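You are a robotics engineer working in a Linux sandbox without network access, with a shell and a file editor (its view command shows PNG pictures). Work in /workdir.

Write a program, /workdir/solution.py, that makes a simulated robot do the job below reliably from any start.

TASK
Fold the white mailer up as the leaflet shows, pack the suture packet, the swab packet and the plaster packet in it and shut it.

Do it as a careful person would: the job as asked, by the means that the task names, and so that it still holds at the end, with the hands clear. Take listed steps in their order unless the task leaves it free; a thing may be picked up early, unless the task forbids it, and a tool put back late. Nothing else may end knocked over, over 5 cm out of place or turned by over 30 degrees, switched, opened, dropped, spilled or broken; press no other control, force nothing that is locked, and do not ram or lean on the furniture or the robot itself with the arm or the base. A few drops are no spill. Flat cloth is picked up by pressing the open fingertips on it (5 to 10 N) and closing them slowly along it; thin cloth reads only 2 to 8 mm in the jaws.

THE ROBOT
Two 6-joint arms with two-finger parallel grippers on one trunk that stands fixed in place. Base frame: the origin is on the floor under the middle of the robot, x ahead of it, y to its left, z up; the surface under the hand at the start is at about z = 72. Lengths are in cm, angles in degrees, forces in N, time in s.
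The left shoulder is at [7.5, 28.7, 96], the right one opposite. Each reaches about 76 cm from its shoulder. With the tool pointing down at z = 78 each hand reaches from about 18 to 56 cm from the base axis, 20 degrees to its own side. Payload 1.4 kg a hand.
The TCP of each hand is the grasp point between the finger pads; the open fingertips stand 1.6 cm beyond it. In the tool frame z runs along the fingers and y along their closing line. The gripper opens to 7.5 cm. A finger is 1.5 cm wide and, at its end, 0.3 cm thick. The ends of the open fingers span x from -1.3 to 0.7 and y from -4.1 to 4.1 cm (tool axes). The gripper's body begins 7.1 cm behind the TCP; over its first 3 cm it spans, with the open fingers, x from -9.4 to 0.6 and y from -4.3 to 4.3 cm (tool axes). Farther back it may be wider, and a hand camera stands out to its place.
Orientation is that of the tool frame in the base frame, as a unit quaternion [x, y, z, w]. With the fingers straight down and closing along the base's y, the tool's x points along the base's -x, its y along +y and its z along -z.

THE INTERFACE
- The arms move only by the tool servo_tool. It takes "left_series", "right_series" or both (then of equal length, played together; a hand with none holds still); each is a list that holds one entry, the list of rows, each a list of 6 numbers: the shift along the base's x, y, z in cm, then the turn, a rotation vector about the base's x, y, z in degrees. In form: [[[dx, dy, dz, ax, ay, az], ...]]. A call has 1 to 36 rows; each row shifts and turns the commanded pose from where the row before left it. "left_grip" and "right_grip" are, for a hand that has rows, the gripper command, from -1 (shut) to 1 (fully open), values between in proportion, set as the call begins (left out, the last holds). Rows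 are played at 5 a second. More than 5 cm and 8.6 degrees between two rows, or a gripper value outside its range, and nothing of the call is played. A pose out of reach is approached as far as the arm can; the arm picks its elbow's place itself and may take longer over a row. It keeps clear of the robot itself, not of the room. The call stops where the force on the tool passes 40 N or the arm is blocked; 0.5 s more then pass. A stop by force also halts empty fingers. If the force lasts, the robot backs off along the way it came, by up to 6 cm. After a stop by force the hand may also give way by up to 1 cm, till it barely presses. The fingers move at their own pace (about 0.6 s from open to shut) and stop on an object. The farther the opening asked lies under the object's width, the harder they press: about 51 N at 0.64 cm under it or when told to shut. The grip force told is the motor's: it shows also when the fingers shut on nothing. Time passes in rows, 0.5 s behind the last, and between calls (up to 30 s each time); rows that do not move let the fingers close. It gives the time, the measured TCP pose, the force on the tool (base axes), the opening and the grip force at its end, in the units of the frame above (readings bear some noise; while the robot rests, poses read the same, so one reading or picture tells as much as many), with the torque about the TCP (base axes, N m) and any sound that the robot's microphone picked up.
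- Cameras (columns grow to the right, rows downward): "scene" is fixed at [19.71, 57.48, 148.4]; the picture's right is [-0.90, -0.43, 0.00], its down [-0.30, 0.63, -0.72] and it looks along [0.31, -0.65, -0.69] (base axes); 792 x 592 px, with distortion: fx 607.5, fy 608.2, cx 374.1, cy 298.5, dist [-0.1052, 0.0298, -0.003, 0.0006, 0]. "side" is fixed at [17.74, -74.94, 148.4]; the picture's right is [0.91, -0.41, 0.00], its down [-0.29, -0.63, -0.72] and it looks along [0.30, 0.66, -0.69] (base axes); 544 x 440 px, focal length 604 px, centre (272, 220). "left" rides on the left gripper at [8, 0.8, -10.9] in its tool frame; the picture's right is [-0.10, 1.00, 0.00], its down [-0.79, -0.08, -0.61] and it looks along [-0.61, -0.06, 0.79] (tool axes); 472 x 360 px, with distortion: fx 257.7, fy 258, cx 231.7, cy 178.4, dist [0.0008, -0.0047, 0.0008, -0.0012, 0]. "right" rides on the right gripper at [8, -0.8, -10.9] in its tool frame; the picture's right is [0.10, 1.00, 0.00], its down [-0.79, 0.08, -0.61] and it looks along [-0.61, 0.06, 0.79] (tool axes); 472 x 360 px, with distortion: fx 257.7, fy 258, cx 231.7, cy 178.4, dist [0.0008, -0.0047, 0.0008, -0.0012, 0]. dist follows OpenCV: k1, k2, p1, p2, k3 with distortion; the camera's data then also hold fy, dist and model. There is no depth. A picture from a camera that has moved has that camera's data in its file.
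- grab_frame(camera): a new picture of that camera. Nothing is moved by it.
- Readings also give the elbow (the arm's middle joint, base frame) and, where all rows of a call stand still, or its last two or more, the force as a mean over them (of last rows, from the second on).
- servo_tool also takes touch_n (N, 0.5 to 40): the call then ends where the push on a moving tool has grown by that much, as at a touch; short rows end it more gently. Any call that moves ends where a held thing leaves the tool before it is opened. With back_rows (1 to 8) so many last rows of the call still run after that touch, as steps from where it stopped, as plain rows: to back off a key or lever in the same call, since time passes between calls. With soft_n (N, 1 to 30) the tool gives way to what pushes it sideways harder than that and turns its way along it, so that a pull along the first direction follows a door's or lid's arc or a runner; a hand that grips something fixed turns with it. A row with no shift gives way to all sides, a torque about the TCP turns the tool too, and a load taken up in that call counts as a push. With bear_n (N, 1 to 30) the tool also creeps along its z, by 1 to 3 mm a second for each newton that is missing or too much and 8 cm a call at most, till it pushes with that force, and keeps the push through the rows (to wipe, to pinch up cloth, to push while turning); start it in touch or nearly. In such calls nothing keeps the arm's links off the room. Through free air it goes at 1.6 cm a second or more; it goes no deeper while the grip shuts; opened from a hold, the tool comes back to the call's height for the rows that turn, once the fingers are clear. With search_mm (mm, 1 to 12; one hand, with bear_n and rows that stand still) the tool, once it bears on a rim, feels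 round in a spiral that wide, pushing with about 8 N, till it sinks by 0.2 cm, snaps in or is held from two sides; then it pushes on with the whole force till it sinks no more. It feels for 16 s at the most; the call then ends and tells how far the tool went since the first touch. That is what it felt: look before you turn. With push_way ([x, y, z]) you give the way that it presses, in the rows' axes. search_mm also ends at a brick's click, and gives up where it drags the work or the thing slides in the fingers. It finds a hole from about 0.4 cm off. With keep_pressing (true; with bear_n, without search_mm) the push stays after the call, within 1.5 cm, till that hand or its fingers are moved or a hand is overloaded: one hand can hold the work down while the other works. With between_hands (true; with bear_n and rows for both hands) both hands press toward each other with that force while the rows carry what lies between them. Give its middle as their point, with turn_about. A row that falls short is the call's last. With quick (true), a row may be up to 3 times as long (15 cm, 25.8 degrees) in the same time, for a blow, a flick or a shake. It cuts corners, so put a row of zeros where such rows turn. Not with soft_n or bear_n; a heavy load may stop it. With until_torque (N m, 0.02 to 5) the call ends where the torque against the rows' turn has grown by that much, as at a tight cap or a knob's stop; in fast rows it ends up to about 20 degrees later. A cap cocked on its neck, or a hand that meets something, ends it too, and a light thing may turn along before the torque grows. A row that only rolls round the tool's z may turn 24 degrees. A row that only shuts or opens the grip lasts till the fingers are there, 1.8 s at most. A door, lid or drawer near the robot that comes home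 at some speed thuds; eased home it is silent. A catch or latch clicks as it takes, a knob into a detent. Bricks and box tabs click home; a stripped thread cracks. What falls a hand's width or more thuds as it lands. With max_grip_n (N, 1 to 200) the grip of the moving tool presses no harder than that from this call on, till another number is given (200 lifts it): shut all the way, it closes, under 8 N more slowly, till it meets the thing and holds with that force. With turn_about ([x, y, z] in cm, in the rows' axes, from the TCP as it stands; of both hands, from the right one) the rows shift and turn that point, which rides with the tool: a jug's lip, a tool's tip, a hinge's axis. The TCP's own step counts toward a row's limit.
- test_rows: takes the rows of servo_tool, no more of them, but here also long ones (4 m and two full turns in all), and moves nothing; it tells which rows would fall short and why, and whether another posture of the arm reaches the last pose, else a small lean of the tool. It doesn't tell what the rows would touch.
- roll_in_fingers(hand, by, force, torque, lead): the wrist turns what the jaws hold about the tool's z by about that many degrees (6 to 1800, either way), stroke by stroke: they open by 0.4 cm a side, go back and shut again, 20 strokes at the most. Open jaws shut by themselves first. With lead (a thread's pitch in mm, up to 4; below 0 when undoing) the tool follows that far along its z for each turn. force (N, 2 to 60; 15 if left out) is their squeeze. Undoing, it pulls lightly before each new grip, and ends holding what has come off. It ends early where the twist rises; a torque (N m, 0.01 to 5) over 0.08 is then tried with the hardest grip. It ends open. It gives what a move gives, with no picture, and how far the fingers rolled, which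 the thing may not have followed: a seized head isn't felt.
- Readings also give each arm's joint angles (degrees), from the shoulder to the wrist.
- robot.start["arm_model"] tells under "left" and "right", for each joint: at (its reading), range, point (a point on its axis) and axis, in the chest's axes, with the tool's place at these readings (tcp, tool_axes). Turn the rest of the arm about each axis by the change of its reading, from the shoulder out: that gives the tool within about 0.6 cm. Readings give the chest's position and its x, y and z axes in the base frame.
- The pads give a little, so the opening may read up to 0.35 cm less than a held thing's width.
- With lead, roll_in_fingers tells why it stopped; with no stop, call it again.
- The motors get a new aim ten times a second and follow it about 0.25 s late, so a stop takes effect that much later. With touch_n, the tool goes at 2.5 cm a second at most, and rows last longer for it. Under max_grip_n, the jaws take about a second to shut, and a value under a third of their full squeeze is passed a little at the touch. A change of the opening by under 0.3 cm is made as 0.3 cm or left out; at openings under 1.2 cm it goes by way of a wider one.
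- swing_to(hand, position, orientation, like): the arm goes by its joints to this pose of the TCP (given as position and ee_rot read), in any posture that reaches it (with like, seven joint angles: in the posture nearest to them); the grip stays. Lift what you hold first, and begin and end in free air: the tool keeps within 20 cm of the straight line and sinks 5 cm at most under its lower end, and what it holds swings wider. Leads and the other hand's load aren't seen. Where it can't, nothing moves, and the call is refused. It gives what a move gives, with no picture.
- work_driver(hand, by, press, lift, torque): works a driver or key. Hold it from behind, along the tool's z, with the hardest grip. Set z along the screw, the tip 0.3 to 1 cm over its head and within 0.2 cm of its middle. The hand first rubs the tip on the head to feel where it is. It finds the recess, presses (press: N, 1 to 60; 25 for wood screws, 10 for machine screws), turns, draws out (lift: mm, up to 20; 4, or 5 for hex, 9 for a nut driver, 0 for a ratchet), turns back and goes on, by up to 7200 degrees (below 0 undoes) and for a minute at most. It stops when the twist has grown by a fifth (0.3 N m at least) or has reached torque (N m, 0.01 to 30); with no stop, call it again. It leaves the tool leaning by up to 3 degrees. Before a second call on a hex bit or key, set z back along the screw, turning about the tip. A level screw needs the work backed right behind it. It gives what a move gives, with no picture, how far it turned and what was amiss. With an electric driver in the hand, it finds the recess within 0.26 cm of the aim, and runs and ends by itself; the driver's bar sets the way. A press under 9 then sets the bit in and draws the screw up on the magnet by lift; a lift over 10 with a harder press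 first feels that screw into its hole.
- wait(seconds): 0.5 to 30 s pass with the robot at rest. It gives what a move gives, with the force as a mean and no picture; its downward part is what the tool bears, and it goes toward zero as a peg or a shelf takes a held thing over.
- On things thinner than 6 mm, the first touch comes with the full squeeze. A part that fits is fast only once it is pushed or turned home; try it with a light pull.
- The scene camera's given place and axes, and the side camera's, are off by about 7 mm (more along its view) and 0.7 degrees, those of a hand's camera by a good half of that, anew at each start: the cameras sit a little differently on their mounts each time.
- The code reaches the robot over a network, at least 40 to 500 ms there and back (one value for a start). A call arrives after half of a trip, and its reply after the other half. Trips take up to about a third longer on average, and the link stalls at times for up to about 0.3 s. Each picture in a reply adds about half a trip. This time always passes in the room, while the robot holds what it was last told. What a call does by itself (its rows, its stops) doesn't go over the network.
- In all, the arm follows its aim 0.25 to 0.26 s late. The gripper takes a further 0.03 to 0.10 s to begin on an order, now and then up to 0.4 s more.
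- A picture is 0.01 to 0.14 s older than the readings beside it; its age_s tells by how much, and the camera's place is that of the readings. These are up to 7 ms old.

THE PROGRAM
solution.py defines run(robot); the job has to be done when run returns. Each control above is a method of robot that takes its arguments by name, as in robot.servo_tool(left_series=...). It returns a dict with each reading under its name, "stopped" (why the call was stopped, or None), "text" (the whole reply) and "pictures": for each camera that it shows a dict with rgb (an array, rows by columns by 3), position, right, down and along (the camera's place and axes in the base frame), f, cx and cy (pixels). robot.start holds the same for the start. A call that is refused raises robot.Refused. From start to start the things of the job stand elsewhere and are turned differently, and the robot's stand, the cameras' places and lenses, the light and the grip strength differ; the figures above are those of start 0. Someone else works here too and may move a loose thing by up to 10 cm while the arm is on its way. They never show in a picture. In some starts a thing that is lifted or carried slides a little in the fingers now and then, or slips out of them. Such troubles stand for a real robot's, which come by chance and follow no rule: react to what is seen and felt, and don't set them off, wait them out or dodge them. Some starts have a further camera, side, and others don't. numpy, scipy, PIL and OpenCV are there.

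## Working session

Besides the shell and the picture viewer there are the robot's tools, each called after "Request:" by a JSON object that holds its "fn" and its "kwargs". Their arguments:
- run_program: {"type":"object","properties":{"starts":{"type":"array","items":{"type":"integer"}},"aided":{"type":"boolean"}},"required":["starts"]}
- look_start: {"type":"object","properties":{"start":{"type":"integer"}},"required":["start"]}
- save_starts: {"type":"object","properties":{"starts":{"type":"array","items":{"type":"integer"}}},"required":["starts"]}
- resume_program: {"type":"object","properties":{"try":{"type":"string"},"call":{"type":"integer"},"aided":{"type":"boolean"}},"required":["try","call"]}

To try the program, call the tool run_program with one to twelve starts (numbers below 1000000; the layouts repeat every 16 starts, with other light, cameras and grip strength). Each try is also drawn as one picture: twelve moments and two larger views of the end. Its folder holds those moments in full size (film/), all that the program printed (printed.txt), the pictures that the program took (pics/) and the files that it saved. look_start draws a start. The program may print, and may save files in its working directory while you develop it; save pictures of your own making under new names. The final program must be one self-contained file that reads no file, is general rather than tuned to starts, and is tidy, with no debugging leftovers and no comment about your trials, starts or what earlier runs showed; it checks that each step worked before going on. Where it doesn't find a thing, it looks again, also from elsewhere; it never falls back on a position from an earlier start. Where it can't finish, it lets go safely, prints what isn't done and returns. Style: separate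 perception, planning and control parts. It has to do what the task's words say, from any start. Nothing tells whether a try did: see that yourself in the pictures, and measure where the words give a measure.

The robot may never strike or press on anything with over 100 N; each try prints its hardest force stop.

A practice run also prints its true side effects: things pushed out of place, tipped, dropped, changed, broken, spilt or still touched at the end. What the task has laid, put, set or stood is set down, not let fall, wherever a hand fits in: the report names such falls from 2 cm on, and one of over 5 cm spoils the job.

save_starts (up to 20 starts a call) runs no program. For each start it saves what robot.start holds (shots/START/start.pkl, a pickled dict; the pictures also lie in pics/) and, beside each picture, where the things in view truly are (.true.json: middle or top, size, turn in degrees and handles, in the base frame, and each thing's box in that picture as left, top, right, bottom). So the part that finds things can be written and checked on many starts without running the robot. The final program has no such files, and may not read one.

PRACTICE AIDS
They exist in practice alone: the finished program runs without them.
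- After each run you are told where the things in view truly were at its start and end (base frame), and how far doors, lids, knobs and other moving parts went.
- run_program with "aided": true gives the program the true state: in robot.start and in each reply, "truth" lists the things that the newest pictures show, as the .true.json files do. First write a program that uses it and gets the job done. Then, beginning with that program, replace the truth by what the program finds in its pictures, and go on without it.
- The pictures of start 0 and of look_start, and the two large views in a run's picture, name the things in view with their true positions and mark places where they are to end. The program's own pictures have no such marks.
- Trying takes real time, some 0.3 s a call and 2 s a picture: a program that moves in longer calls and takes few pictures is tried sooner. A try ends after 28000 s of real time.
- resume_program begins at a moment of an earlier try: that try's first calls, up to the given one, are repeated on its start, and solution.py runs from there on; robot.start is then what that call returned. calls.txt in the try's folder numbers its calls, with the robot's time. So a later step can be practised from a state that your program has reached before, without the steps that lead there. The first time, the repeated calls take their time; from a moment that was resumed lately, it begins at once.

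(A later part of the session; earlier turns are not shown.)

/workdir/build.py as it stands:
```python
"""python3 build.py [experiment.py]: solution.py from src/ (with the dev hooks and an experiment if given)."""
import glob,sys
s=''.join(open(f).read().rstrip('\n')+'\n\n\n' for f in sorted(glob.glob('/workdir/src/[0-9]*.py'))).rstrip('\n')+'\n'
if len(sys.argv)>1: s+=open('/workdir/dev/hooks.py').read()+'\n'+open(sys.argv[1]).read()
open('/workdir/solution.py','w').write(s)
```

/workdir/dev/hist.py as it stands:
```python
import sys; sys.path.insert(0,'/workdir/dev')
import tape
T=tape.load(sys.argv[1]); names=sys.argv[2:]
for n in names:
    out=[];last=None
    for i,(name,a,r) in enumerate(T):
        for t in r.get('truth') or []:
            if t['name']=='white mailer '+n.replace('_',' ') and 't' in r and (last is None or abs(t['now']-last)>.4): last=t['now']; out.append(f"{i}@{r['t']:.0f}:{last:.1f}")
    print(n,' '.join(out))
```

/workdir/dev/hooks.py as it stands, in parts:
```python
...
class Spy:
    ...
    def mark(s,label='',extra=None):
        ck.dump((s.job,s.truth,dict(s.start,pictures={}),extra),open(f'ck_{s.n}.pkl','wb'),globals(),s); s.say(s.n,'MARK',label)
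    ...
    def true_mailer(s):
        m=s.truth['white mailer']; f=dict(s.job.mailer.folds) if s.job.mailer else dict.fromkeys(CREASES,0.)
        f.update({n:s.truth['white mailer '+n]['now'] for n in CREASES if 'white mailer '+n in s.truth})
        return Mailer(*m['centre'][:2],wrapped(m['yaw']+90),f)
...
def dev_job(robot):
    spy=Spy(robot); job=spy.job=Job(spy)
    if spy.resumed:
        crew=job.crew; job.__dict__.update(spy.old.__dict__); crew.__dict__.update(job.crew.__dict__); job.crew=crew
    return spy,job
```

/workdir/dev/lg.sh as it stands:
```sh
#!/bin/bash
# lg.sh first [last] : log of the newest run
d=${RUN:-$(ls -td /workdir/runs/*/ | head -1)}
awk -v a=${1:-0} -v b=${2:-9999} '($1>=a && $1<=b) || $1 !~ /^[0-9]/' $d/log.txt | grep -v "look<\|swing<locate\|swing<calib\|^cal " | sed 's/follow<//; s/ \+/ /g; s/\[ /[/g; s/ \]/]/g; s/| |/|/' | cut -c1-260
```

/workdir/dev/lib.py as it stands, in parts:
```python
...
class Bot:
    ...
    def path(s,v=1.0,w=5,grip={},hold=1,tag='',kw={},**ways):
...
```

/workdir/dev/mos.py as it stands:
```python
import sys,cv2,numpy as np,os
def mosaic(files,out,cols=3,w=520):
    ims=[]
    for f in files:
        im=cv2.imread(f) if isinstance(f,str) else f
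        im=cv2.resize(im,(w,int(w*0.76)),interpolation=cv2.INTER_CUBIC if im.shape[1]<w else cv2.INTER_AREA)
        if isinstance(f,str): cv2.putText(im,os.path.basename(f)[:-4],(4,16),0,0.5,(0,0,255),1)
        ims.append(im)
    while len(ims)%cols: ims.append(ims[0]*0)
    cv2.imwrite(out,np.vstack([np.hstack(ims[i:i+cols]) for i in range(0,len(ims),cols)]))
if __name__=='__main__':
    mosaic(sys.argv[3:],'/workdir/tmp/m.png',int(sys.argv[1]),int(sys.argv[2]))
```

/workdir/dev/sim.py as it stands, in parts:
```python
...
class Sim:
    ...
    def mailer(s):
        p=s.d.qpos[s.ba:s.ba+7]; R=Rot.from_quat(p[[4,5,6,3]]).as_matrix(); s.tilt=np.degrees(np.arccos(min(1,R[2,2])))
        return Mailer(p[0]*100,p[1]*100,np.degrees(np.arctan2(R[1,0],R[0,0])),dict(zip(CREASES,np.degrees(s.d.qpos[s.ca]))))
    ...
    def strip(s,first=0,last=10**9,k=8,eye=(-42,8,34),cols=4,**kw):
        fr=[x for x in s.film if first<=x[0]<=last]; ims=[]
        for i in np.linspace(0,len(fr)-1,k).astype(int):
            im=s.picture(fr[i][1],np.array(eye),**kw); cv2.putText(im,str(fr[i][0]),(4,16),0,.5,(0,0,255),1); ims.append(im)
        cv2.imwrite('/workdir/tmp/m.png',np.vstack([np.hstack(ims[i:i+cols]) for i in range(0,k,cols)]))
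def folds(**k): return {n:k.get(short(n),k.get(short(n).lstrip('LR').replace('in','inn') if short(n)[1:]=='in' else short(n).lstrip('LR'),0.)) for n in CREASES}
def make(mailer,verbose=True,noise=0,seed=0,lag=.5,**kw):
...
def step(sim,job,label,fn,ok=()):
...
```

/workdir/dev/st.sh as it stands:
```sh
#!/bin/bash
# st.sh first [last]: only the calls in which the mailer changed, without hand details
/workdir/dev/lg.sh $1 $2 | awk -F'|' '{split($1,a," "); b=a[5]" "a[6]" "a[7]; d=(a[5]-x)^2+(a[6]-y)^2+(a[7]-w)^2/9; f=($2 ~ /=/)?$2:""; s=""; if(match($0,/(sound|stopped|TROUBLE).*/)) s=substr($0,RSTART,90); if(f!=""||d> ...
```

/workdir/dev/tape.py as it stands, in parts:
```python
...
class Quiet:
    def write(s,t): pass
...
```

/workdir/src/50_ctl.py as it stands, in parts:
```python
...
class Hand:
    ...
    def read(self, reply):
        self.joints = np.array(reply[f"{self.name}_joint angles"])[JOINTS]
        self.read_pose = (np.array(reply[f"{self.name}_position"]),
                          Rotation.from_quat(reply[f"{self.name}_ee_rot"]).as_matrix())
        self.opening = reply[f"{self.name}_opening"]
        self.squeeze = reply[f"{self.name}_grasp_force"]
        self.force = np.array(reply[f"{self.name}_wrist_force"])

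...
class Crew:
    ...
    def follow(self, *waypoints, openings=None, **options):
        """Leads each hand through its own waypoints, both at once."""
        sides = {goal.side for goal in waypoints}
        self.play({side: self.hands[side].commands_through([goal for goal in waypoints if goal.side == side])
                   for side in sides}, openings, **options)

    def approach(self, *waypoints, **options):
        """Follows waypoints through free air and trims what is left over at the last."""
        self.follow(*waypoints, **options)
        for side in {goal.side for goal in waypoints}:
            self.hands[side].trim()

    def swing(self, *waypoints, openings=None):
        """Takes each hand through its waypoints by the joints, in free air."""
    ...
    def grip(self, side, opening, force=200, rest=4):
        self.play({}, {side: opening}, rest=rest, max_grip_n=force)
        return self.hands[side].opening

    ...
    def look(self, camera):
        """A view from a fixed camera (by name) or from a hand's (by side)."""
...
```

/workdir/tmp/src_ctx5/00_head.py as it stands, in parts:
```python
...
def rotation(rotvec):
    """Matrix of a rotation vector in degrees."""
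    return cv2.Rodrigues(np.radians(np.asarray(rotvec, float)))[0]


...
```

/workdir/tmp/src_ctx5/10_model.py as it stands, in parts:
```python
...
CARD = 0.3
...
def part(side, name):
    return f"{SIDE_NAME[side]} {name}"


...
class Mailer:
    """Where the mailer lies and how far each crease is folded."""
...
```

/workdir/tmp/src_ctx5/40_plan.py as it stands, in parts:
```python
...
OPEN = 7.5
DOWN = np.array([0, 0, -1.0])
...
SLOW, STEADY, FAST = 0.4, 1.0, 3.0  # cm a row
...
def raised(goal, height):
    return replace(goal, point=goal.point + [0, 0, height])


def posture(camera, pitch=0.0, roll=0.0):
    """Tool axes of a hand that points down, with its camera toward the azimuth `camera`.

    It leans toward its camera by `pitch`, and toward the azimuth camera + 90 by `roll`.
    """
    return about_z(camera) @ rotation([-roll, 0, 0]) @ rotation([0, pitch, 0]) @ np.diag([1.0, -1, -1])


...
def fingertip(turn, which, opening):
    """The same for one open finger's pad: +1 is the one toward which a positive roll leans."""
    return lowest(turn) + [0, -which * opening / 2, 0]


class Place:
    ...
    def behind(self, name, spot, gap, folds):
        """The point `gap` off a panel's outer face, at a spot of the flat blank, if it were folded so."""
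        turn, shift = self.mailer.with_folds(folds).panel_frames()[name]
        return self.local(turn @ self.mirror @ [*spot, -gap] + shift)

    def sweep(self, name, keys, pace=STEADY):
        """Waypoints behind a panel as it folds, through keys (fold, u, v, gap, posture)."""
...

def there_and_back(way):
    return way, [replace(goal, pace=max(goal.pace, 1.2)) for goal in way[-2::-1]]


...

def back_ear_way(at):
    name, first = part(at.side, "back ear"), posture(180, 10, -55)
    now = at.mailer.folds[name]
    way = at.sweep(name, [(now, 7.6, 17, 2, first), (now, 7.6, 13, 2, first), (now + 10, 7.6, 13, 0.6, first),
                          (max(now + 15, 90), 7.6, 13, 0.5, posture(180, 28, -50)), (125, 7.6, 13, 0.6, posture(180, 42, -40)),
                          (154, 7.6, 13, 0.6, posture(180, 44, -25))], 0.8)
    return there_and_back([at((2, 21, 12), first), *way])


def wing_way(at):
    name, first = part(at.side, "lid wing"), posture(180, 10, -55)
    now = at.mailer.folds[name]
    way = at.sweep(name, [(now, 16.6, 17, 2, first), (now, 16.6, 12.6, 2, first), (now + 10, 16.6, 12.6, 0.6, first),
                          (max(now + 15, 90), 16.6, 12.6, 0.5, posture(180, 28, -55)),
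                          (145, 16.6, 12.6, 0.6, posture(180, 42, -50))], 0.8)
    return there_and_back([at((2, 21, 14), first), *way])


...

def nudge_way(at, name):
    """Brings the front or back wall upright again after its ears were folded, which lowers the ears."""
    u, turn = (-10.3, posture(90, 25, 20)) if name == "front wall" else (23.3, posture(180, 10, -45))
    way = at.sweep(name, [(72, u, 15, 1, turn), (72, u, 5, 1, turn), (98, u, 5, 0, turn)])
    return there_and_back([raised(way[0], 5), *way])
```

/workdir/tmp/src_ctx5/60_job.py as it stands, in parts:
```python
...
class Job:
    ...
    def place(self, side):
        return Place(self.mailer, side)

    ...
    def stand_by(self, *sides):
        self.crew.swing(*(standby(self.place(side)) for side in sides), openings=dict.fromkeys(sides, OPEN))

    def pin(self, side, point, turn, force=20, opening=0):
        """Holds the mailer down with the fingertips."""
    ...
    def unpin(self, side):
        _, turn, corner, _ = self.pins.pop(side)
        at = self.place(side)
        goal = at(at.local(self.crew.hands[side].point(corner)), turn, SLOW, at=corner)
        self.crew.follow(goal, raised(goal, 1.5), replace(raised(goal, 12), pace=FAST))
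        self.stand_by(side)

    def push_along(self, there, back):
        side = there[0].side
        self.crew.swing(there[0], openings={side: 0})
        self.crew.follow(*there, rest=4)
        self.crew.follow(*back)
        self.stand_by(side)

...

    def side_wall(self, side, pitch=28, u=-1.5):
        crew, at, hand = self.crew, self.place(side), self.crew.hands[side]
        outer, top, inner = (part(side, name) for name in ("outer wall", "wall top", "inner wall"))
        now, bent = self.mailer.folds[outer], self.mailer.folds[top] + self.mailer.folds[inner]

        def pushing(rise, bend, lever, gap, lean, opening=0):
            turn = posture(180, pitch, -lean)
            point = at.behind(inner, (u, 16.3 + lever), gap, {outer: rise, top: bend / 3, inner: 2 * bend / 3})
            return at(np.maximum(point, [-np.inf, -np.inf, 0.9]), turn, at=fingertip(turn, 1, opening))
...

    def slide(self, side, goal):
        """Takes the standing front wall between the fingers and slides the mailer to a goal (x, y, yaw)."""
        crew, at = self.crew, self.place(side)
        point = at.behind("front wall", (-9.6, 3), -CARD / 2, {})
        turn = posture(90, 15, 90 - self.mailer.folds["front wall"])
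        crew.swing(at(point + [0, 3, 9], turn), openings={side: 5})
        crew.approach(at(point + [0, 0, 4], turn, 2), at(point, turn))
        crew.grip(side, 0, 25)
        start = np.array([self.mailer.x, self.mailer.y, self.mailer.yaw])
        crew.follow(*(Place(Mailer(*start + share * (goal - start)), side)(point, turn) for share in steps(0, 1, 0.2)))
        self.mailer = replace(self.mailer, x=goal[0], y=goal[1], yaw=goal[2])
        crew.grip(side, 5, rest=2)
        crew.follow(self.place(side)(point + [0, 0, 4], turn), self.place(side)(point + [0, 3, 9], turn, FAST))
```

Request:
{"fn": "resume_program", "kwargs": {"try": "runs/035_start3", "call": 239, "aided": true}}

```text
start 3: the program ran to its end; ended at 850 s after 73 calls; force stops 0; side effects: none; picture: runs/038_start3/film.png
truly, at the start (base frame, cm): white mailer middle [35.3, 5.6, 72.1], turned -92.0 degrees; suture packet middle [37.5, 37.2, 72.8], turned 17.0 degrees; white mailer inside top [35.7, 5.6, 72.3], turned -92.0 degrees; swab packet middle [58.9, 28.5, 72.8], turned -123.0 degrees; plaster packet middle [42.7, -40.2, 72.8], turned -45.0 degrees; suture hank middle [33.8, 58.1, 75.7], turned -90.0 degrees; suture hank middle [33.8, 55.1, 75.7], turned -90.0 degrees; suture hank middle [33.8, 61.1, 75.7], turned -90.0 degrees; suture hank middle [33.8, 52.1, 75.7], turned -90.0 degrees; suture hank middle [33.8, 49.1, 75.7], turned -90.0 degrees; suture hank middle [33.8, 46.1, 75.7], turned -90.0 degrees; hank block middle [33.8, 53.5, 73.4], turned -90.0 degrees; white mailer right front ear middle [26.6, -5.5, 72.1], turned to -0.0 degrees (shut 90.0, open 0.0); domed lid middle [48.3, 55.0, 75.5], turned -90.0 degrees; white mailer right outer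 wall middle [34.9, -6.9, 72.1], turned to -0.0 degrees (shut 90.0, open 0.0); white mailer right wall top middle [34.8, -10.4, 72.1], turned to 0.0 degrees (shut 90.0, open 0.0)
truly, at the end (base frame, cm): white mailer middle [30.3, -6.2, 77.2], turned -71.0 degrees; suture packet middle [37.5, 37.2, 72.8], turned 17.0 degrees; swab packet middle [58.9, 28.5, 72.8], turned -123.0 degrees; plaster packet middle [42.7, -40.2, 72.8], turned -45.0 degrees; white mailer right front ear middle [34.5, -14.8, 82.4], turned to 79.8 degrees (shut 90.0, open 0.0); white mailer right wall top middle [39.0, -17.2, 79.3], turned to 19.5 degrees (shut 90.0, open 0.0); white mailer right inner wall middle [40.2, -14.4, 80.4], turned to 68.3 degrees (shut 90.0, open 0.0); white mailer right outer wall middle [36.0, -16.1, 78.0], turned to 53.2 degrees (shut 90.0, open 0.0); white mailer left inner wall middle [33.1, 6.8, 81.1], turned to 65.4 degrees (shut 90.0, open 0.0); white mailer front wall middle [29.9, -6.5, 84.3], turned to 69.5 degrees (shut 90.0, open 0.0); white mailer right back ear middle [38.5, -13.2, 74.5], turned to 80.4 degrees (shut 90.0, open 0.0); white mailer left wall top middle [30.3, 8.0, 80.0], turned to 18.5 degrees (shut 90.0, open 0.0); white mailer left front ear middle [28.4, 3.1, 82.9], turned to 77.0 degrees (shut 90.0, open 0.0); white mailer left outer wall middle [28.7, 5.2, 78.6], turned to 50.1 degrees (shut 90.0, open 0.0); white mailer left lid wing middle [40.3, 8.4, 72.7], turned to 0.9 degrees (shut 90.0, open 0.0); white mailer right lid wing middle [47.0, -11.5, 72.2], turned to 1.4 degrees (shut 90.0, open 0.0)
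truly, parts that move: white mailer right front ear turns from 90 (shut) to 0 (open) degrees: -0 at the start, -0 to 123.4 on the way, 79.8 at the end; white mailer right outer wall turns from 90 (shut) to 0 (open) degrees: -0 at the start, -0 to 99.2 on the way, 53.2 at the end; white mailer right wall top turns from 90 (shut) to 0 (open) degrees: 0 at the start, -1.3 to 43.7 on the way, 19.5 at the end; white mailer left front ear turns from 90 (shut) to 0 (open) degrees: 77.2 at the start, 77 to 77.2 on the way, 77 at the end; white mailer front wall turns from 90 (shut) to 0 (open) degrees: 72.3 at the start, 68.5 to 72.3 on the way, 69.5 at the end; white mailer left outer wall turns from 90 (shut) to 0 (open) degrees: 50.5 at the start, 50.1 to 50.5 on the way, 50.1 at the end; white mailer left inner wall turns from 90 (shut) to 0 (open) degrees: 67 at the start, 65.4 to 67 on the way, 65.4 at the end; white mailer back wall turns from 90 (shut) to 0 (open) degrees: 58 at the start, 58 to 62.7 on the way, 61.2 at the end
```

```bash
cd /workdir; dev/lg.sh 249 330 | grep -v stand_by | cut -d' ' -f1,8- | cut -c1-150
```

```text
249 | Rfe=91 Rbe=91 Rout=90 Rtop=34 Rin=103 | r [-0.7 8.2 4.8] F[-3 2 0] op3.0 g4
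250 | Rin=107 | r [-0.8 8.1 4.9] F[2 0 -4] op2.8 g2 stopped:stopped in row 2 (right hand): the held thing left the tool; the commanded pose is now the
251 | l [-1.4 3.4 0.4] F[2 -2 -21] op0.0
252 | r [-0.6 8.2 4.6] F[2 -1 -10] op2.8 g3
253 | Rin=109 | l [-1.4 3.5 12.2] F[1 1 2] op0.0
--
255 | r [-0.7 8.3 4.3] F[4 -1 -11] op2.7 g5
256 | back=60 | l [-8.2 15.1 9.3] F[-3 0 1] op0.0
257 | l [-7.8 5.2 4.1] F[5 -1 -2] op0.0
258 | Rin=113 | r [-0.7 8.3 4.3] F[1 -1 -9] op2.5 g17
259 | r [-0.7 8.5 4.4] F[4 -2 -24] op2.5 g17
260 | r [-0.8 8.3 4.3] F[1 -1 -10] op2.5 g18
261 | l [-10. 14.2 9.6] F[1 2 3] op0.0
264 | r [-0.7 8.4 4.3] F[0 -1 -2] op2.5 g17
265 | r [-0.6 8.5 4.4] F[4 -3 -23] op2.5 g16
266 | r [-0.7 8.3 4.3] F[1 -2 -11] op2.5 g16
--
267 | r [-0.8 8.3 4.3] F[2 -2 -9] op2.6 g9
268 | l [9.9 15.4 21.9] F[7 0 1] op0.0
269 | l [1.4 4.9 17.6] F[-4 0 1] op0.0
270 | l [1.5 4.9 17.7] F[-5 -1 0] op0.0
271 | r [-0.8 8.3 4.3] F[1 -1 -2] op2.5 g18
272 | r [-0.7 8.5 4.3] F[5 -2 -25] op2.5 g17
273 | r [-0.7 8.4 4.3] F[3 -2 -9] op2.5 g16
274 | l [9.9 15.4 21.3] F[-1 1 3] op0.0
277 | r [-0.7 8.4 4.2] F[1 -2 -2] op2.5 g16
278 | r [-0.6 8.5 4.3] F[4 -2 -24] op2.5 g20
279 | r [-0.6 8.3 4.3] F[2 -1 -9] op2.5 g20
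--
280 | r [-0.6 8.4 4.3] F[0 0 -9] op2.5 g9
281 | Rtop=36 | l [-10. 14.5 9.5] F[-3 1 1] op0.0
282 | l [-7.9 4.4 4.5] F[6 -2 -3] op0.0
283 | r [-0.8 8.3 4.2] F[0 -2 -1] op2.5 g18
284 | r [-0.6 8.4 4.3] F[4 -2 -22] op2.5 g17
285 | r [-0.8 8.3 4.3] F[2 -1 -9] op2.5 g17
286 | l [-10.5 14. 9.6] F[0 1 3] op0.0
289 | r [-0.8 8.3 4.2] F[0 -1 -4] op2.5 g16
290 | r [-0.7 8.4 4.3] F[4 -2 -23] op2.5 g16
291 | r [-0.8 8.2 4.3] F[3 -1 -11] op2.5 g21
--
292 | r [-0.7 8.4 4.2] F[1 0 -9] op2.5 g9
293 | l [9.3 15.6 21.9] F[6 2 2] op0.0
294 | l [1. 4.9 17.7] F[-5 0 0] op0.0
295 | back=62 | l [1.2 4.9 17.7] F[-5 -1 0] op0.0
296 | r [-0.7 8.3 4.2] F[0 -2 -2] op2.5 g17
297 | r [-0.7 8.3 4.3] F[4 -2 -24] op2.5 g17
298 | r [-0.7 8.2 4.3] F[2 -1 -8] op2.5 g16
299 | l [9.5 15.6 21.4] F[0 1 2] op0.0
302 | r [-0.7 8.4 4.2] F[0 -2 -2] op2.5 g16
303 | r [-0.7 8.3 4.4] F[4 -2 -24] op2.5 g20
304 | r [-0.7 8.4 4.2] F[3 -2 -9] op2.5 g20
305 | Rin=116 | r [-0.8 8.5 4.2] F[0 -3 -2] op2.1 g49
306 | r [-0.9 9. 3.8] F[5 -2 -31] op2.1 g49
307 | r [-0.6 8.6 4.2] F[2 -1 -11] op2.1 g48
307
308 | Rtop=34 Rin=109 | r [-0.7 8.2 4.] F[0 1 -3] op3.5
309 T66 | Rfe=83 Rbe=81 Rout=75 Rtop=24 Rin=88 | r [5.3 9.3 13.] F[-3 2 1] op3.5
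312
```

```bash
cd /workdir && python3 - <<'E'
s=open('src/40_plan.py').read()
old=s[s.index("def back_ear_way"):s.index("def wing_way")]
new='''def back_ear_way(at):
    name, first = part(at.side, "back ear"), posture(180, 10, -55)
    now = at.mailer.folds[name]
    start = at.sweep(name, [(now, 7.8, 17, 2, first), (now, 7.8, 12.3, 2, first), (now + 10, 7.8, 12.3, 0.6, first),
                            (max(now + 15, 60), 7.8, 12.3, 0.6, posture(180, 20, -52))], 0.8)
    over = at.sweep(name, [(65, 7.8, 12.3, 0.6, posture(180, 20, -52)), (90, 7.8, 12.3, 0.5, posture(180, 28, -50)),
                           (125, 7.8, 12.3, 0.6, posture(180, 42, -40)), (154, 7.8, 12.3, 0.5, posture(180, 44, -25))], 0.8)
    return [at((2, 21, 12), first), *start, *over], [*there_and_back(over)[1], at((1, 18, 8), first, 2)]


'''
open('src/40_plan.py','w').write(s.replace(old,new))
s=open('src/60_job.py').read()
old=s[s.index("    def side_wall"):s.index("    def slide")]
new='''    def hold_upright(self, side):
        """Presses the edges of the open fingers on both ears and draws them together, which squares both walls."""
        crew, at = self.crew, self.place(side)

        def on_ears(z, force=0, pace=SLOW):
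            return at((-0.2, 9.4, z), posture(270, -50), pace, force * DOWN, np.array([-2.4, 0, -0.3]))

        crew.swing(at((-4, 19, 16), posture(180, 10, -30)), at((-2, 14, 11), posture(270, -50)), openings={side: 6.8})
        crew.approach(on_ears(8, pace=STEADY))
        crew.follow(on_ears(6.6), on_ears(6.5, 8))
        for opening in np.arange(6.2, 2, -0.6):
            crew.follow(on_ears(np.interp(opening, (2, 5.6, 6.8), (5.2, 6, 6.5)), 10), openings={side: opening}, max_grip_n=15)
        crew.follow(on_ears(5.3, 16))
        crew.grip(side, 2.8, 15, rest=2)

    def let_go_of_ears(self, side):
        at = self.place(side)
        self.crew.follow(at((-0.2, 9.4, 5.6), posture(270, -50), SLOW, at=np.array([-2.4, 0, -0.3])),
                         at((-0.5, 10, 8), posture(270, -50)), at((-2, 14, 11), posture(270, -50), 2))
        self.crew.swing(at((-4, 19, 16), posture(180, 10, -30)))
        self.stand_by(side)

    def side_wall(self, side, pitch=28, u=-1.5):
        crew, at, hand = self.crew, self.place(side), self.crew.hands[side]
        outer, top, inner = (part(side, name) for name in ("outer wall", "wall top", "inner wall"))
        now, bent = self.mailer.folds[outer], self.mailer.folds[top] + self.mailer.folds[inner]

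        def pushing(rise, bend, lever, gap, lean, opening=0):
            turn = posture(180, pitch, -lean)
            point = at.behind(inner, (u, 16.3 + lever), gap, {outer: rise, top: bend / 3, inner: 2 * bend / 3})
            return at(np.maximum(point, [-np.inf, -np.inf, 0.9]), turn, at=fingertip(turn, 1, opening))

        def astride(v, z, force=0):
            return at((u, v, z), posture(180, pitch), 0.7, force * DOWN)

        if now < 30:
            first = pushing(now, bent, 8.5, 2.2, 55)
            crew.swing(raised(first, 6), openings={side: 0})
            crew.approach(raised(first, 1.5))
            crew.follow(first, pushing(now, bent, 5, 1.5, 55), pushing(now + 8, bent + 10, 4, 0.6, 55),
                        pushing(max(now + 15, 35), bent + 5, 2, 0.5, 52), pushing(max(now + 20, 65), bent, 1, 0.3, 42))
        else:
            crew.swing(pushing(now, bent, 1, 5, 42), openings={side: 0})
            crew.follow(pushing(now, bent, 1, 1.5, 42), pushing(max(now + 8, 65), bent, 1, 0.3, 42))
        crew.follow(pushing(68, bent, 1, 0.3, 36, 3.5), openings={side: 3.5})
        crew.follow(pushing(75, bent, 1, 0.3, 30, 7), openings={side: 7})
        crew.follow(pushing(90, bent, 1, 0.1, 28, 7), pushing(90, bent + 15, 3, 0.1, 25, 7),
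                    pushing(90, max(bent + 15, 60), 4.3, 0.1, 22, 7),
                    pushing(90, max(bent + 15, 78), 4.5, 0.1, 18, 7), pushing(90, max(bent + 15, 95), 4.5, 0, 12, 7))
        crew.follow(pushing(88, 118, 4.5, 0, 6, 5.8), openings={side: 5.8})
        crew.follow(astride(7.5, 3.2), openings={side: 5}, max_grip_n=12)
        crew.follow(astride(8.1, 2.6), openings={side: 3.5})
        crew.follow(astride(8.6, 2.4), openings={side: 2.2})
        crew.follow(astride(9, 2.4), openings={side: 0}, max_grip_n=20, rest=3)
        crew.follow(astride(9, 2.0, 10), rest=3)
        crew.follow(astride(9, 2.4))
        closed = hand.opening < 1.6
        for opening, v in ((3.5, 8.7), (5.5, 8.5), (OPEN, 8.5)):
            crew.follow(astride(v, 2.8), openings={side: opening}, max_grip_n=200)
        crew.follow(astride(8.5, 7), astride(9, 11), replace(astride(14, 14), pace=FAST))
        self.stand_by(side)
        return closed

'''
open('src/60_job.py','w').write(s.replace(old,new))
E
cat > tmp/t1.py <<'E'
import sys; sys.path.insert(0,'/workdir/dev')
from sim import *
for fr,bk in((74,72),(80,64)):
    sim,job=make(Mailer(41,0,0,folds(front=fr,back=bk,fe=78,be=79,inn=12,top=2)),mu=.6,verbose=False)
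    sim.avoid=()
    job.stand_by(1,-1)
    step(sim,job,'hold',lambda:job.hold_upright(1))
    step(sim,job,'wall',lambda:print(job.side_wall(-1)))
    step(sim,job,'letgo',lambda:job.let_go_of_ears(1))
    if fr==74: sim.strip(4,30,8)
E
time python3 tmp/t1.py
```

```text
hold [2-15] t25 box 41.0 -0.0 -0 front=89(74..94) back=84(70..88) | l>Lfe:10@14 l>Lbe:11@15
True
wall [16-33] t60 box 41.1 -0.1 -0 Rfe=90(78..90) Rbe=90(79..90) Rout=90(-0..90) Rtop=90(2..94) Rin=90(12..90) | l>Lfe:11@18 l>Lbe:12@27 r>Rin:8@28 r>Rout:9@26 click
letgo [34-36] t70 box 41.1 -0.1 -0 | l>Lfe:8@34 l>Lbe:9@34
hold [2-15] t25 box 41.1 -0.1 -0 front=94(80..94) back=60(60..78) | l>Lbe:11@7 l>Lfe:18@14
True
wall [16-33] t60 box 41.2 0.0 1 T3 Lfe=89(81..89) Rfe=89(78..89) Rtop=61(2..110) Rin=24(12..57) | l>Lfe:23@21 r>Rin:6@18 r>Rfe:16@27
letgo [34-36] t70 box 41.2 0.0 1 front=82(82..94) Lfe=81(81..89) Rfe=81(81..89) | l>Lfe:14@34
real	0m21.885s
user	0m21.390s
sys	0m0.288s
```

```bash
cd /workdir && python3 - <<'E'
s=open('src/60_job.py').read()
old=s[s.index("    def hold_upright"):s.index("    def side_wall")]
new='''    def hold_upright(self, side):
        """Presses the edges of the open fingers on both ears and draws them together, which squares both walls."""
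        crew, at = self.crew, self.place(side)
        first, opening = on_ears(at, 0)
        crew.swing(at((-4, 19, 16), posture(180, 10, -30)), at((-2, 14, 11), first.turn_in(at)), openings={side: opening})
        crew.approach(replace(raised(first, 1.5), pace=STEADY))
        crew.follow(first, replace(first, push=8 * DOWN))
        for share in (0.2, 0.4, 0.6, 0.8, 1, 1.3, 0.95):
            goal, opening = on_ears(at, share)
            crew.follow(replace(goal, push=(10 if share < 1 else 14) * DOWN), openings={side: opening}, max_grip_n=15)

    def let_go_of_ears(self, side):
        at = self.place(side)
        goal, _ = on_ears(at, 1)
        self.crew.follow(goal, replace(raised(goal, 3), pace=STEADY), at((-2, 14, 11), goal.turn_in(at), 2))
        self.crew.swing(at((-4, 19, 16), posture(180, 10, -30)))
        self.stand_by(side)

'''
s=s.replace(old,new).replace("first.turn_in(at)","EDGES_DOWN").replace("goal.turn_in(at)","EDGES_DOWN")
open('src/60_job.py','w').write(s)
s=open('src/40_plan.py').read()
s=s.replace('''def there_and_back(way):''','''EDGES_DOWN = posture(270, -50)      # the fingers' slanting edges lie level
EDGE = np.array([-2.4, 0, -0.3])    # a point of these edges


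def on_ears(at, share):
    """Waypoint and opening of fingers that lie on both ears of a side, a share of the way to upright walls."""
    folds = at.mailer.folds
    reach = np.interp(folds["front wall"] + folds["back wall"], (120, 150), (3.8, 3.2))
    square = {name: folds[name] + share * (90 - folds[name]) for name in ("front wall", "back wall")}
    front, back = (at.behind(part(at.side, name), (way * (12.93 - 0.585 * reach), 9 + reach), -CARD / 2, square)
                   for name, way in (("front ear", -1), ("back ear", 1)))
    span = back - front
    turn = rotation([0, -np.degrees(np.arctan2(span[2], span[0])), 0]) @ EDGES_DOWN
    return at((front + back) / 2, turn, SLOW, at=EDGE), np.linalg.norm(span) - 1.2


def there_and_back(way):''')
open('src/40_plan.py','w').write(s)
E
sed -i 's/for fr,bk in((74,72),(80,64)):/for fr,bk in((74,72),(80,64),(64,66),(70,80)):/; s/    if fr==74.*//' tmp/t1.py; time python3 tmp/t1.py
```

```text
hold [2-12] t22 box 41.0 -0.0 -0 front=87(74..93) back=88(70..94) | l>Lfe:8@10 l>Lbe:14@11
True
wall [13-30] t56 box 41.0 -0.1 -0 Rfe=90(78..90) Rbe=90(79..90) Rout=90(-0..90) Rtop=90(2..100) Rin=90(12..90) | l>Lfe:6@15 l>Lbe:7@14 r>Rin:9@23 r>Rout:11@24 click
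letgo [31-33] t67 box 41.0 -0.1 -0 | l>Lfe:4@31 l>Lbe:3@31
hold [2-12] t24 box 41.0 -0.0 -0 front=84(79..88) back=86(60..94) | l>Lfe:8@12 l>Lbe:15@11 !l.plate>Lwing:0@11
True
wall [13-30] t58 box 41.0 -0.1 -0 Rfe=90(78..90) Rbe=90(79..90) Rout=90(-0..90) Rtop=90(2..92) Rin=90(12..90) | l>Lfe:5@25 l>Lbe:8@15 r>Rin:8@24 r>Rout:11@24 click
letgo [31-33] t69 box 41.0 -0.1 -0 | l>Lfe:4@31 l>Lbe:3@31
hold [2-12] t22 box 41.0 -0.0 -0 front=84(64..94) back=83(63..92) | l>Lfe:9@11 l>Lbe:12@11
True
wall [13-30] t57 box 41.0 -0.1 -0 Rfe=90(78..93) Rbe=90(79..94) Rout=90(-0..90) Rtop=90(2..90) Rin=90(12..91) | l>Lfe:6@23 l>Lbe:7@15 r>Rin:11@23 r>Rout:11@23 click
letgo [31-33] t67 box 41.0 -0.1 -0 | l>Lfe:3@31 l>Lbe:4@31
hold [2-12] t22 box 41.0 -0.0 -0 front=87(70..94) back=86(79..91) | l>Lfe:18@11 l>Lbe:10@10
True
wall [13-30] t57 box 41.0 -0.1 -0 Rfe=90(78..90) Rbe=90(79..90) Rout=90(-0..90) Rtop=90(2..98) Rin=90(12..90) | l>Lfe:7@15 l>Lbe:7@24 r>Rin:8@24 r>Rout:9@23 click
letgo [31-33] t67 box 41.0 -0.1 -0 | l>Lfe:4@31 l>Lbe:3@31
real	0m46.595s
user	0m46.176s
sys	0m0.127s
```

```bash
cd /workdir && sed -i 's/for share in (0.2, 0.4, 0.6, 0.8, 1, 1.3, 0.95):/for share in (0.2, 0.4, 0.6, 0.8, 1, 1.35, 1.1):/' src/60_job.py && cat > dev/e4.py <<'E'
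def run(robot):
    spy,job=dev_job(robot); crew=job.crew; P=job.place
    def locate(*sides):
        if sides: job.stand_by(*sides)
        for side in sides: crew.look(side)
        crew.look('scene')
        job.mailer=spy.true_mailer(); spy.mark(); return job.mailer.folds
    def push(side,way,*a): job.push_along(*way(P(side),*a)); locate(side)
    SP=(0,18,.3),posture(90,38),22,7.5; FP=(-1,3.6,.3),posture(90,30,8),15
    try:
        push(1,back_ear_way); job.unpin(-1); locate(1,-1)
        job.pin(1,*SP); locate(); push(-1,front_ear_way); push(-1,back_ear_way); job.unpin(1); locate(1,-1)
        job.hold_upright(1); crew.look(-1); crew.look(1); spy.mark('held'); job.mailer=spy.true_mailer()
        ok=job.side_wall(-1); crew.look(-1); job.let_go_of_ears(1); locate(1,-1)
        if ok:
            job.pin(-1,*FP); locate(); job.side_wall(1); job.unpin(-1); locate(1,-1)
    except Trouble as e: print('TROUBLE',e)
E
python3 build.py dev/e4.py; echo "035_start3 162" > dev/resume.txt
```

```text
(no output)
```

Request:
{"fn": "resume_program", "kwargs": {"try": "runs/035_start3", "call": 162, "aided": true}}

```text
start 3: the program ran to its end; ended at 691 s after 110 calls; force stops 0; side effects: none; picture: runs/039_start3/film.png
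truly, at the start (base frame, cm): white mailer middle [35.3, 5.6, 72.1], turned -92.0 degrees; suture packet middle [37.5, 37.2, 72.8], turned 17.0 degrees; white mailer inside top [35.7, 5.6, 72.3], turned -92.0 degrees; swab packet middle [58.9, 28.5, 72.8], turned -123.0 degrees; plaster packet middle [42.7, -40.2, 72.8], turned -45.0 degrees; suture hank middle [33.8, 58.1, 75.7], turned -90.0 degrees; suture hank middle [33.8, 55.1, 75.7], turned -90.0 degrees; suture hank middle [33.8, 61.1, 75.7], turned -90.0 degrees; suture hank middle [33.8, 52.1, 75.7], turned -90.0 degrees; suture hank middle [33.8, 49.1, 75.7], turned -90.0 degrees; suture hank middle [33.8, 46.1, 75.7], turned -90.0 degrees; hank block middle [33.8, 53.5, 73.4], turned -90.0 degrees; white mailer right front ear middle [26.6, -5.5, 72.1], turned to -0.0 degrees (shut 90.0, open 0.0); domed lid middle [48.3, 55.0, 75.5], turned -90.0 degrees; white mailer right outer wall middle [34.9, -6.9, 72.1], turned to -0.0 degrees (shut 90.0, open 0.0); white mailer right wall top middle [34.8, -10.4, 72.1], turned to 0.0 degrees (shut 90.0, open 0.0)
truly, at the end (base frame, cm): white mailer middle [41.9, -0.4, 72.1], turned -90.0 degrees; suture packet middle [37.5, 37.2, 72.8], turned 17.0 degrees; white mailer inside top [42.3, -0.4, 72.3], turned -90.0 degrees; swab packet middle [58.9, 28.5, 72.8], turned -123.0 degrees; plaster packet middle [42.7, -40.2, 72.8], turned -45.0 degrees; white mailer left inner wall middle [41.9, 11.1, 79.8], turned to 69.4 degrees (shut 90.0, open 0.0); white mailer right inner wall middle [41.9, -11.9, 78.8], turned to 60.5 degrees (shut 90.0, open 0.0); white mailer right wall top middle [41.9, -14.4, 76.8], turned to 42.4 degrees (shut 90.0, open 0.0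); white mailer left wall top middle [41.9, 13.1, 77.3], turned to 14.4 degrees (shut 90.0, open 0.0); white mailer right lid wing middle [51.4, -10.9, 82.9], turned to -0.2 degrees (shut 90.0, open 0.0); white mailer left lid wing middle [51.4, 10.1, 83.0], turned to 0.4 degrees (shut 90.0, open 0.0); white mailer right front ear middle [38.0, -9.8, 75.7], turned to 80.4 degrees (shut 90.0, open 0.0); white mailer right outer wall middle [41.9, -12.1, 74.3], turned to 42.5 degrees (shut 90.0, open 0.0); white mailer left front ear middle [37.9, 9.1, 75.7], turned to 77.2 degrees (shut 90.0, open 0.0); white mailer left outer wall middle [41.9, 11.0, 74.6], turned to 50.6 degrees (shut 90.0, open 0.0); white mailer right back ear middle [46.1, -9.7, 75.8], turned to 80.9 degrees (shut 90.0, open 0.0)
truly, parts that move: white mailer right front ear turns from 90 (shut) to 0 (open) degrees: -0 at the start, -4 to 149.1 on the way, 80.4 at the end; white mailer right outer wall turns from 90 (shut) to 0 (open) degrees: -0 at the start, -2.8 to 90.4 on the way, 42.5 at the end; white mailer right wall top turns from 90 (shut) to 0 (open) degrees: 0 at the start, -5.4 to 81 on the way, 42.4 at the end; white mailer right inner wall turns from 90 (shut) to 0 (open) degrees: 6.6 at the start, 4.4 to 109.6 on the way, 60.5 at the end; white mailer right back ear turns from 90 (shut) to 0 (open) degrees: 0 at the start, -11.7 to 147.4 on the way, 80.9 at the end; white mailer right lid wing turns from 90 (shut) to 0 (open) degrees: 0 at the start, -0.2 to 0 on the way, -0.2 at the end; white mailer left inner wall turns from 90 (shut) to 0 (open) degrees: 22.1 at the start, 5.5 to 126.3 on the way, 69.4 at the end; white mailer left front ear turns from 90 (shut) to 0 (open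) degrees: -0.6 at the start, -4 to 144 on the way, 77.2 at the end
```

```bash
cd /workdir; dev/st.sh 162; dev/lg.sh 162 400 | grep hold_up | cut -d' ' -f1,8- | cut -c1-150
```

```text
163 swing [41.3 -0.2 0] front=73 back=75 Lfe=77 Lbe=-3 Lin=22 Rbe=-3 Rtop=-4 Rin=5; 164 push_along Lbe=26; 165 back=64 Lbe=135; 167 Lbe=74; 171 [ ]; 172 unpin [41.4 0.0 -1] Rtop=-1 Rin=13; 177 [ ]; 178 swing [41.4 0.0 -1]; 180 pin Ltop=-5 Lin=6; 181 [ ]; 182 swing [41.4 0.0 -1]; 183 push_along front=79 Rfe=101; 184 front=74 Rfe=149; 185 Rfe=80; 190 [ ]; 191 swing [41.4 0.0 -1]; 192 push_along Rbe=17; 193 back=61 Rbe=147; 195 Rbe=81; 199 [ ]; 200 unpin [41.5 -0.2 -1] Ltop=-1 Lin=14; 205 [ ]; 206 swing [41.5 -0.2 -1]; 209 hold_upright front=76 back=58; 211 back=67; 212 back=75; 213 back=82; 214 back=88; 215 front=79 back=93; 216 front=82 Lfe=73 Lbe=68 Lout=2; 218 held [ ]; 219 swing [41.9 -0.3 0]; 221 side_wall Rbe=87 Rout=59 Rtop=4 Rin=24; 222 Rfe=84 Rout=64; 223 Rfe=86 Rout=72; 224 Lfe=71 Lbe=65 Rfe=90 Rbe=90 Rout=90 Rtop=39 Rin=52; 225 Rtop=52 Rin=56; 226 Rtop=74; 227 Rtop=80 Rin=66; 228 Rin=83; 229 Rtop=71 Rin=102; 230 Rin=110; 232 Rout=88 Rtop=64 Rin=88; 233 Rtop=59 Rin=82; 234 Rout=86 Rtop=56 Rin=78; 235 Rtop=42 Rin=60; 239 swing Rfe=80 Rout=51; 240 Rbe=81; 244 [ ]; 245 swing [41.9 -0.4 0] back=78; 246 approach Rout=47; 247 pin Rout=43 Rtop=45 Rin=67; 248 [ ]; 249 swing [41.9 -0.4 0]; 251 side_wall front=79 back=74 Lout=38 Ltop=14 Lin=66; 252 front=76 back=70 Lfe=75 Lbe=71 Lout=43 Ltop=11 Lin=68; 253 Lout=50; 254 Lfe=92 Lbe=92 Lout=91 Lin=79; 255 Lfe=90 Lbe=90 Lin=99; 256 Lin=119; 257 Lin=126; 258 Ltop=21 Lin=122; 259 Ltop=27 Lin=119; 260 Ltop=31 Lin=117; 263 Ltop=24 Lin=112; 264 Lout=87 Ltop=21 Lin=105; 265 Lfe=77 Ltop=14 Lin=69; 266 swing Lbe=74 Lout=51; 267 unpin Rtop=42 Rin=60;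 272 [ ]; 
206 | l [-2. 14. 10.7] F[-1 0 -1] op7.5
207 | l [-1.9 13.9 10.8] F[0 0 -2] op7.5
209 | front=76 back=58 | l [1. 9.9 6.3] F[4 0 -9] op7.5
210 | l [1.2 9.9 6.1] F[-1 -2 -11] op6.6
211 | back=67 | l [0.8 9.9 6.1] F[1 -2 -10] op5.7
212 | back=75 | l [0.6 9.9 5.9] F[-1 -2 -11] op4.7
213 | back=82 | l [0.4 10. 5.7] F[1 -2 -13] op3.7
214 | back=88 | l [0.1 9.9 5.7] F[2 -3 -17] op2.9
215 | front=79 back=93 | l [0.1 10. 5.3] F[3 -1 -16] op1.5
216 T2 | front=82 Lfe=73 Lbe=68 Lout=2 | l [-0.1 10.4 5.3] F[-1 -2 -12] op2.3
```

```bash
cd /workdir && dev/lg.sh 216 236 | cut -d' ' -f1,8- | cut -c1-150; python3 dev/hist.py 039_start3 2>/dev/null; ls runs/039_start3/pics | grep png | tail -22 | tr '\n' ' '; ls runs/039_start3/film; grep -n "^21[78] \|^23[89] " runs/039_start3/calls.txt
```

```text
216 T2 | front=82 Lfe=73 Lbe=68 Lout=2 | l [-0.1 10.4 5.3] F[-1 -2 -12] op2.3
218
219 T2 | r [-1.3 25.2 6.7] F[0 0 -2] op0.0
220 T2 | r [-1.3 25.1 2.5] F[3 1 -2] op0.0
221 T2 | Rbe=87 Rout=59 Rtop=4 Rin=24 | r [-1. 13.3 7.5] F[0 -2 2] op0.0
222 T2 | Rfe=84 Rout=64 | r [-1.1 12.8 7.7] F[1 -1 3] op3.5
223 | Rfe=86 Rout=72 | r [-1.1 11.8 8.1] F[1 -1 2] op7.0
224 | Lfe=71 Lbe=65 Rfe=90 Rbe=90 Rout=90 Rtop=39 Rin=52 | r [-1. 4.4 7.2] F[3 -3 -3] op7.0
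225 | Rtop=52 Rin=56 | r [-1. 4.5 5.7] F[3 -3 -1] op5.8
226 | Rtop=74 | r [-0.7 7.1 3.7] F[3 -4 -2] op4.9
227 | Rtop=80 Rin=66 | r [-0.7 7.8 3.1] F[0 1 -4] op3.6
228 | Rin=83 | r [-0.8 8.5 2.7] F[-1 0 -2] op2.2
229 | Rtop=71 Rin=102 | r [-0.8 8.9 2.7] F[-2 1 -2] op1.4 g15
230 | Rin=110 | r [-0.8 9.2 2.7] F[3 -2 -19] op0.9 g32
231 | r [-0.8 9.1 2.7] F[0 1 2] op0.9 g33
232 | Rout=88 Rtop=64 Rin=88 | r [-0.9 8.4 3.] F[-1 0 3] op3.5
233 | Rtop=59 Rin=82 | r [-1.1 8.2 3.] F[1 -1 1] op5.5
234 | Rout=86 Rtop=56 Rin=78 | r [-1.1 8.2 3.] F[1 -2 0] op7.5
235 | Rtop=42 Rin=60 | r [-1.2 13.8 14.] F[-4 2 0] op7.5
236 | r [-2.9 20.9 17.8] F[3 0 2] op7.5
212_scene.png 216_left.png 217_right.png 218_scene.png 222_scene.png 231_right.png 232_scene.png 241_right.png 242_scene.png 246_left.png 247_right.png 248_scene.png 260_right.png 261_left.png 282_right.png 287_left.png 288_right.png 289_scene.png 293_scene.png 316_left.png 317_right.png 318_scene.png 00_263s.png
01_297s.png
02_336s.png
03_398s.png
04_452s.png
05_480s.png
06_514s.png
07_545s.png
08_555s.png
09_633s.png
10_676s.png
11_691s.png
217:217 578.1 s grab_frame
218:218 578.5 s grab_frame
238:238 622.3 s servo_tool
239:239 627.5 s servo_tool
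```

```bash
cd /workdir && cd runs/039_start3 && python3 ../../dev/mos.py 2 720 pics/260_right.png pics/261_left.png pics/282_right.png pics/246_left.png
```

```text
(no output)
```

View /workdir/tmp/m.png

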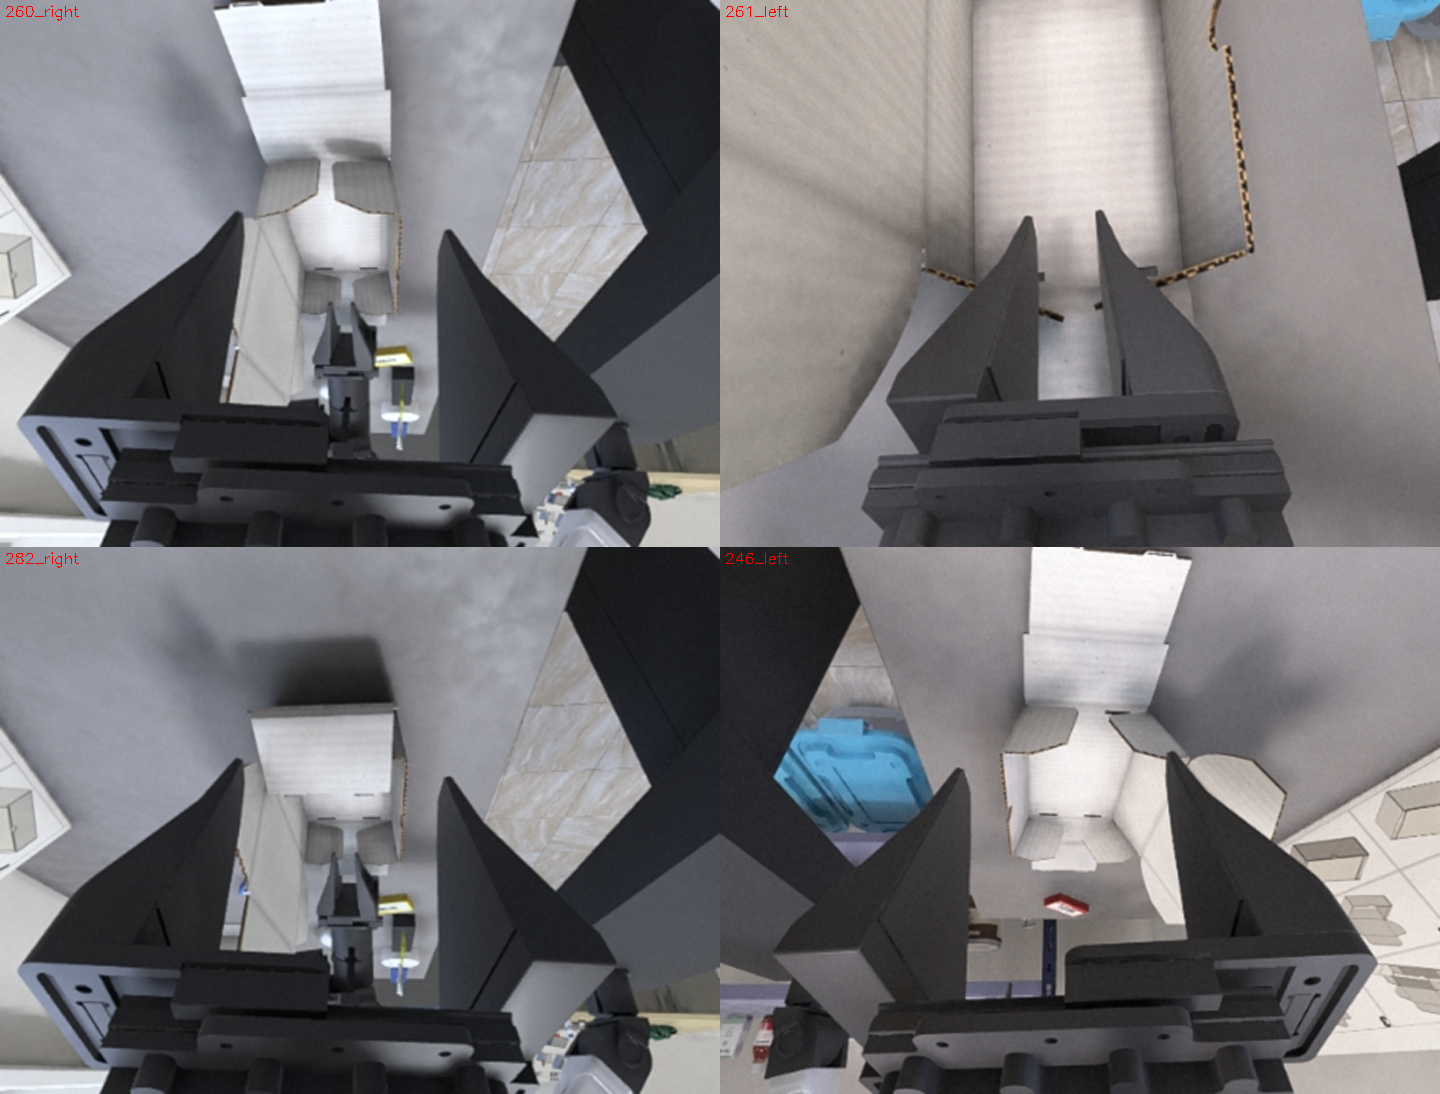

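```bash
cd /workdir && python3 - <<'E'
s=open('src/40_plan.py').read()
old=s[s.index("def nudge_way"):]
new='''def nudge_way(at, name):
    """Brings the front or back wall upright again after its ears were folded, which lowers the ears."""
    u, gap, turn = (-10.3, 1.2, posture(90, 25, 20)) if name == "front wall" else (23.3, 3, posture(180, 10, -45))
    now = at.mailer.folds[name]
    way = at.sweep(name, [(now, u, 15, gap, turn), (now, u, 5, gap, turn), (98, u, 5, 0, turn)])
    return there_and_back([raised(way[0], 5), *way])
'''
s=s.replace(old,new)
s=s.replace('''    square = {name: folds[name] + share * (90 - folds[name]) for name in ("front wall", "back wall")}
''','''    square = {name: folds[name] + share * (90 - folds[name])
              for name in ("front wall", "back wall", part(at.side, "front ear"), part(at.side, "back ear"))}
''').replace("(120, 150), (3.8, 3.2))","(120, 160), (3.8, 2.8))").replace("np.linalg.norm(span) - 1.2","np.linalg.norm(span) - 1")
open('src/40_plan.py','w').write(s)
s=open('src/60_job.py').read()
s=s.replace("replace(first, push=8 * DOWN))\n        for share in (0.2, 0.4, 0.6, 0.8, 1, 1.35, 1.1):","replace(first, push=18 * DOWN))\n        for share in (0.33, 0.67, 1, 1.33, 1.67, 1.3):").replace("push=(10 if share < 1 else 14) * DOWN","push=20 * DOWN")
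s=s.replace('''        closed = hand.opening < 1.6
''','''        closed = hand.opening < 1.6
        if not crew.sounds:
            crew.follow(astride(9, 2.0, 20), rest=3)
        if not crew.sounds:
            crew.follow(astride(9, 2.0, 20), openings={side: 0}, max_grip_n=200, rest=5)
        if not crew.sounds:
            crew.follow(astride(9, 2.0, 28), rest=3)
        crew.follow(astride(9, 2.4))
''')
open('src/60_job.py','w').write(s)
s=open('dev/e4.py').read()
i=s.index("        push(1,back_ear_way)"); j=s.index("        job.hold_upright")
s=s[:i]+"        print(crew.sounds); crew.sounds=[]; job.mailer.folds['back wall']=61; job.push_along(*nudge_way(P(-1),'back wall')); push(-1,nudge_way,'front wall'); job.unpin(1); locate(1,-1); job.mailer.folds['back wall']=max(76,job.mailer.folds['back wall'])\n"+s[j:]
s=s.replace("        if ok:\n","        if crew.sounds:\n            crew.sounds=[]\n")
open('dev/e4.py','w').write(s)
E
python3 build.py dev/e4.py; echo "039_start3 199" > dev/resume.txt
```

```text
(no output)
```

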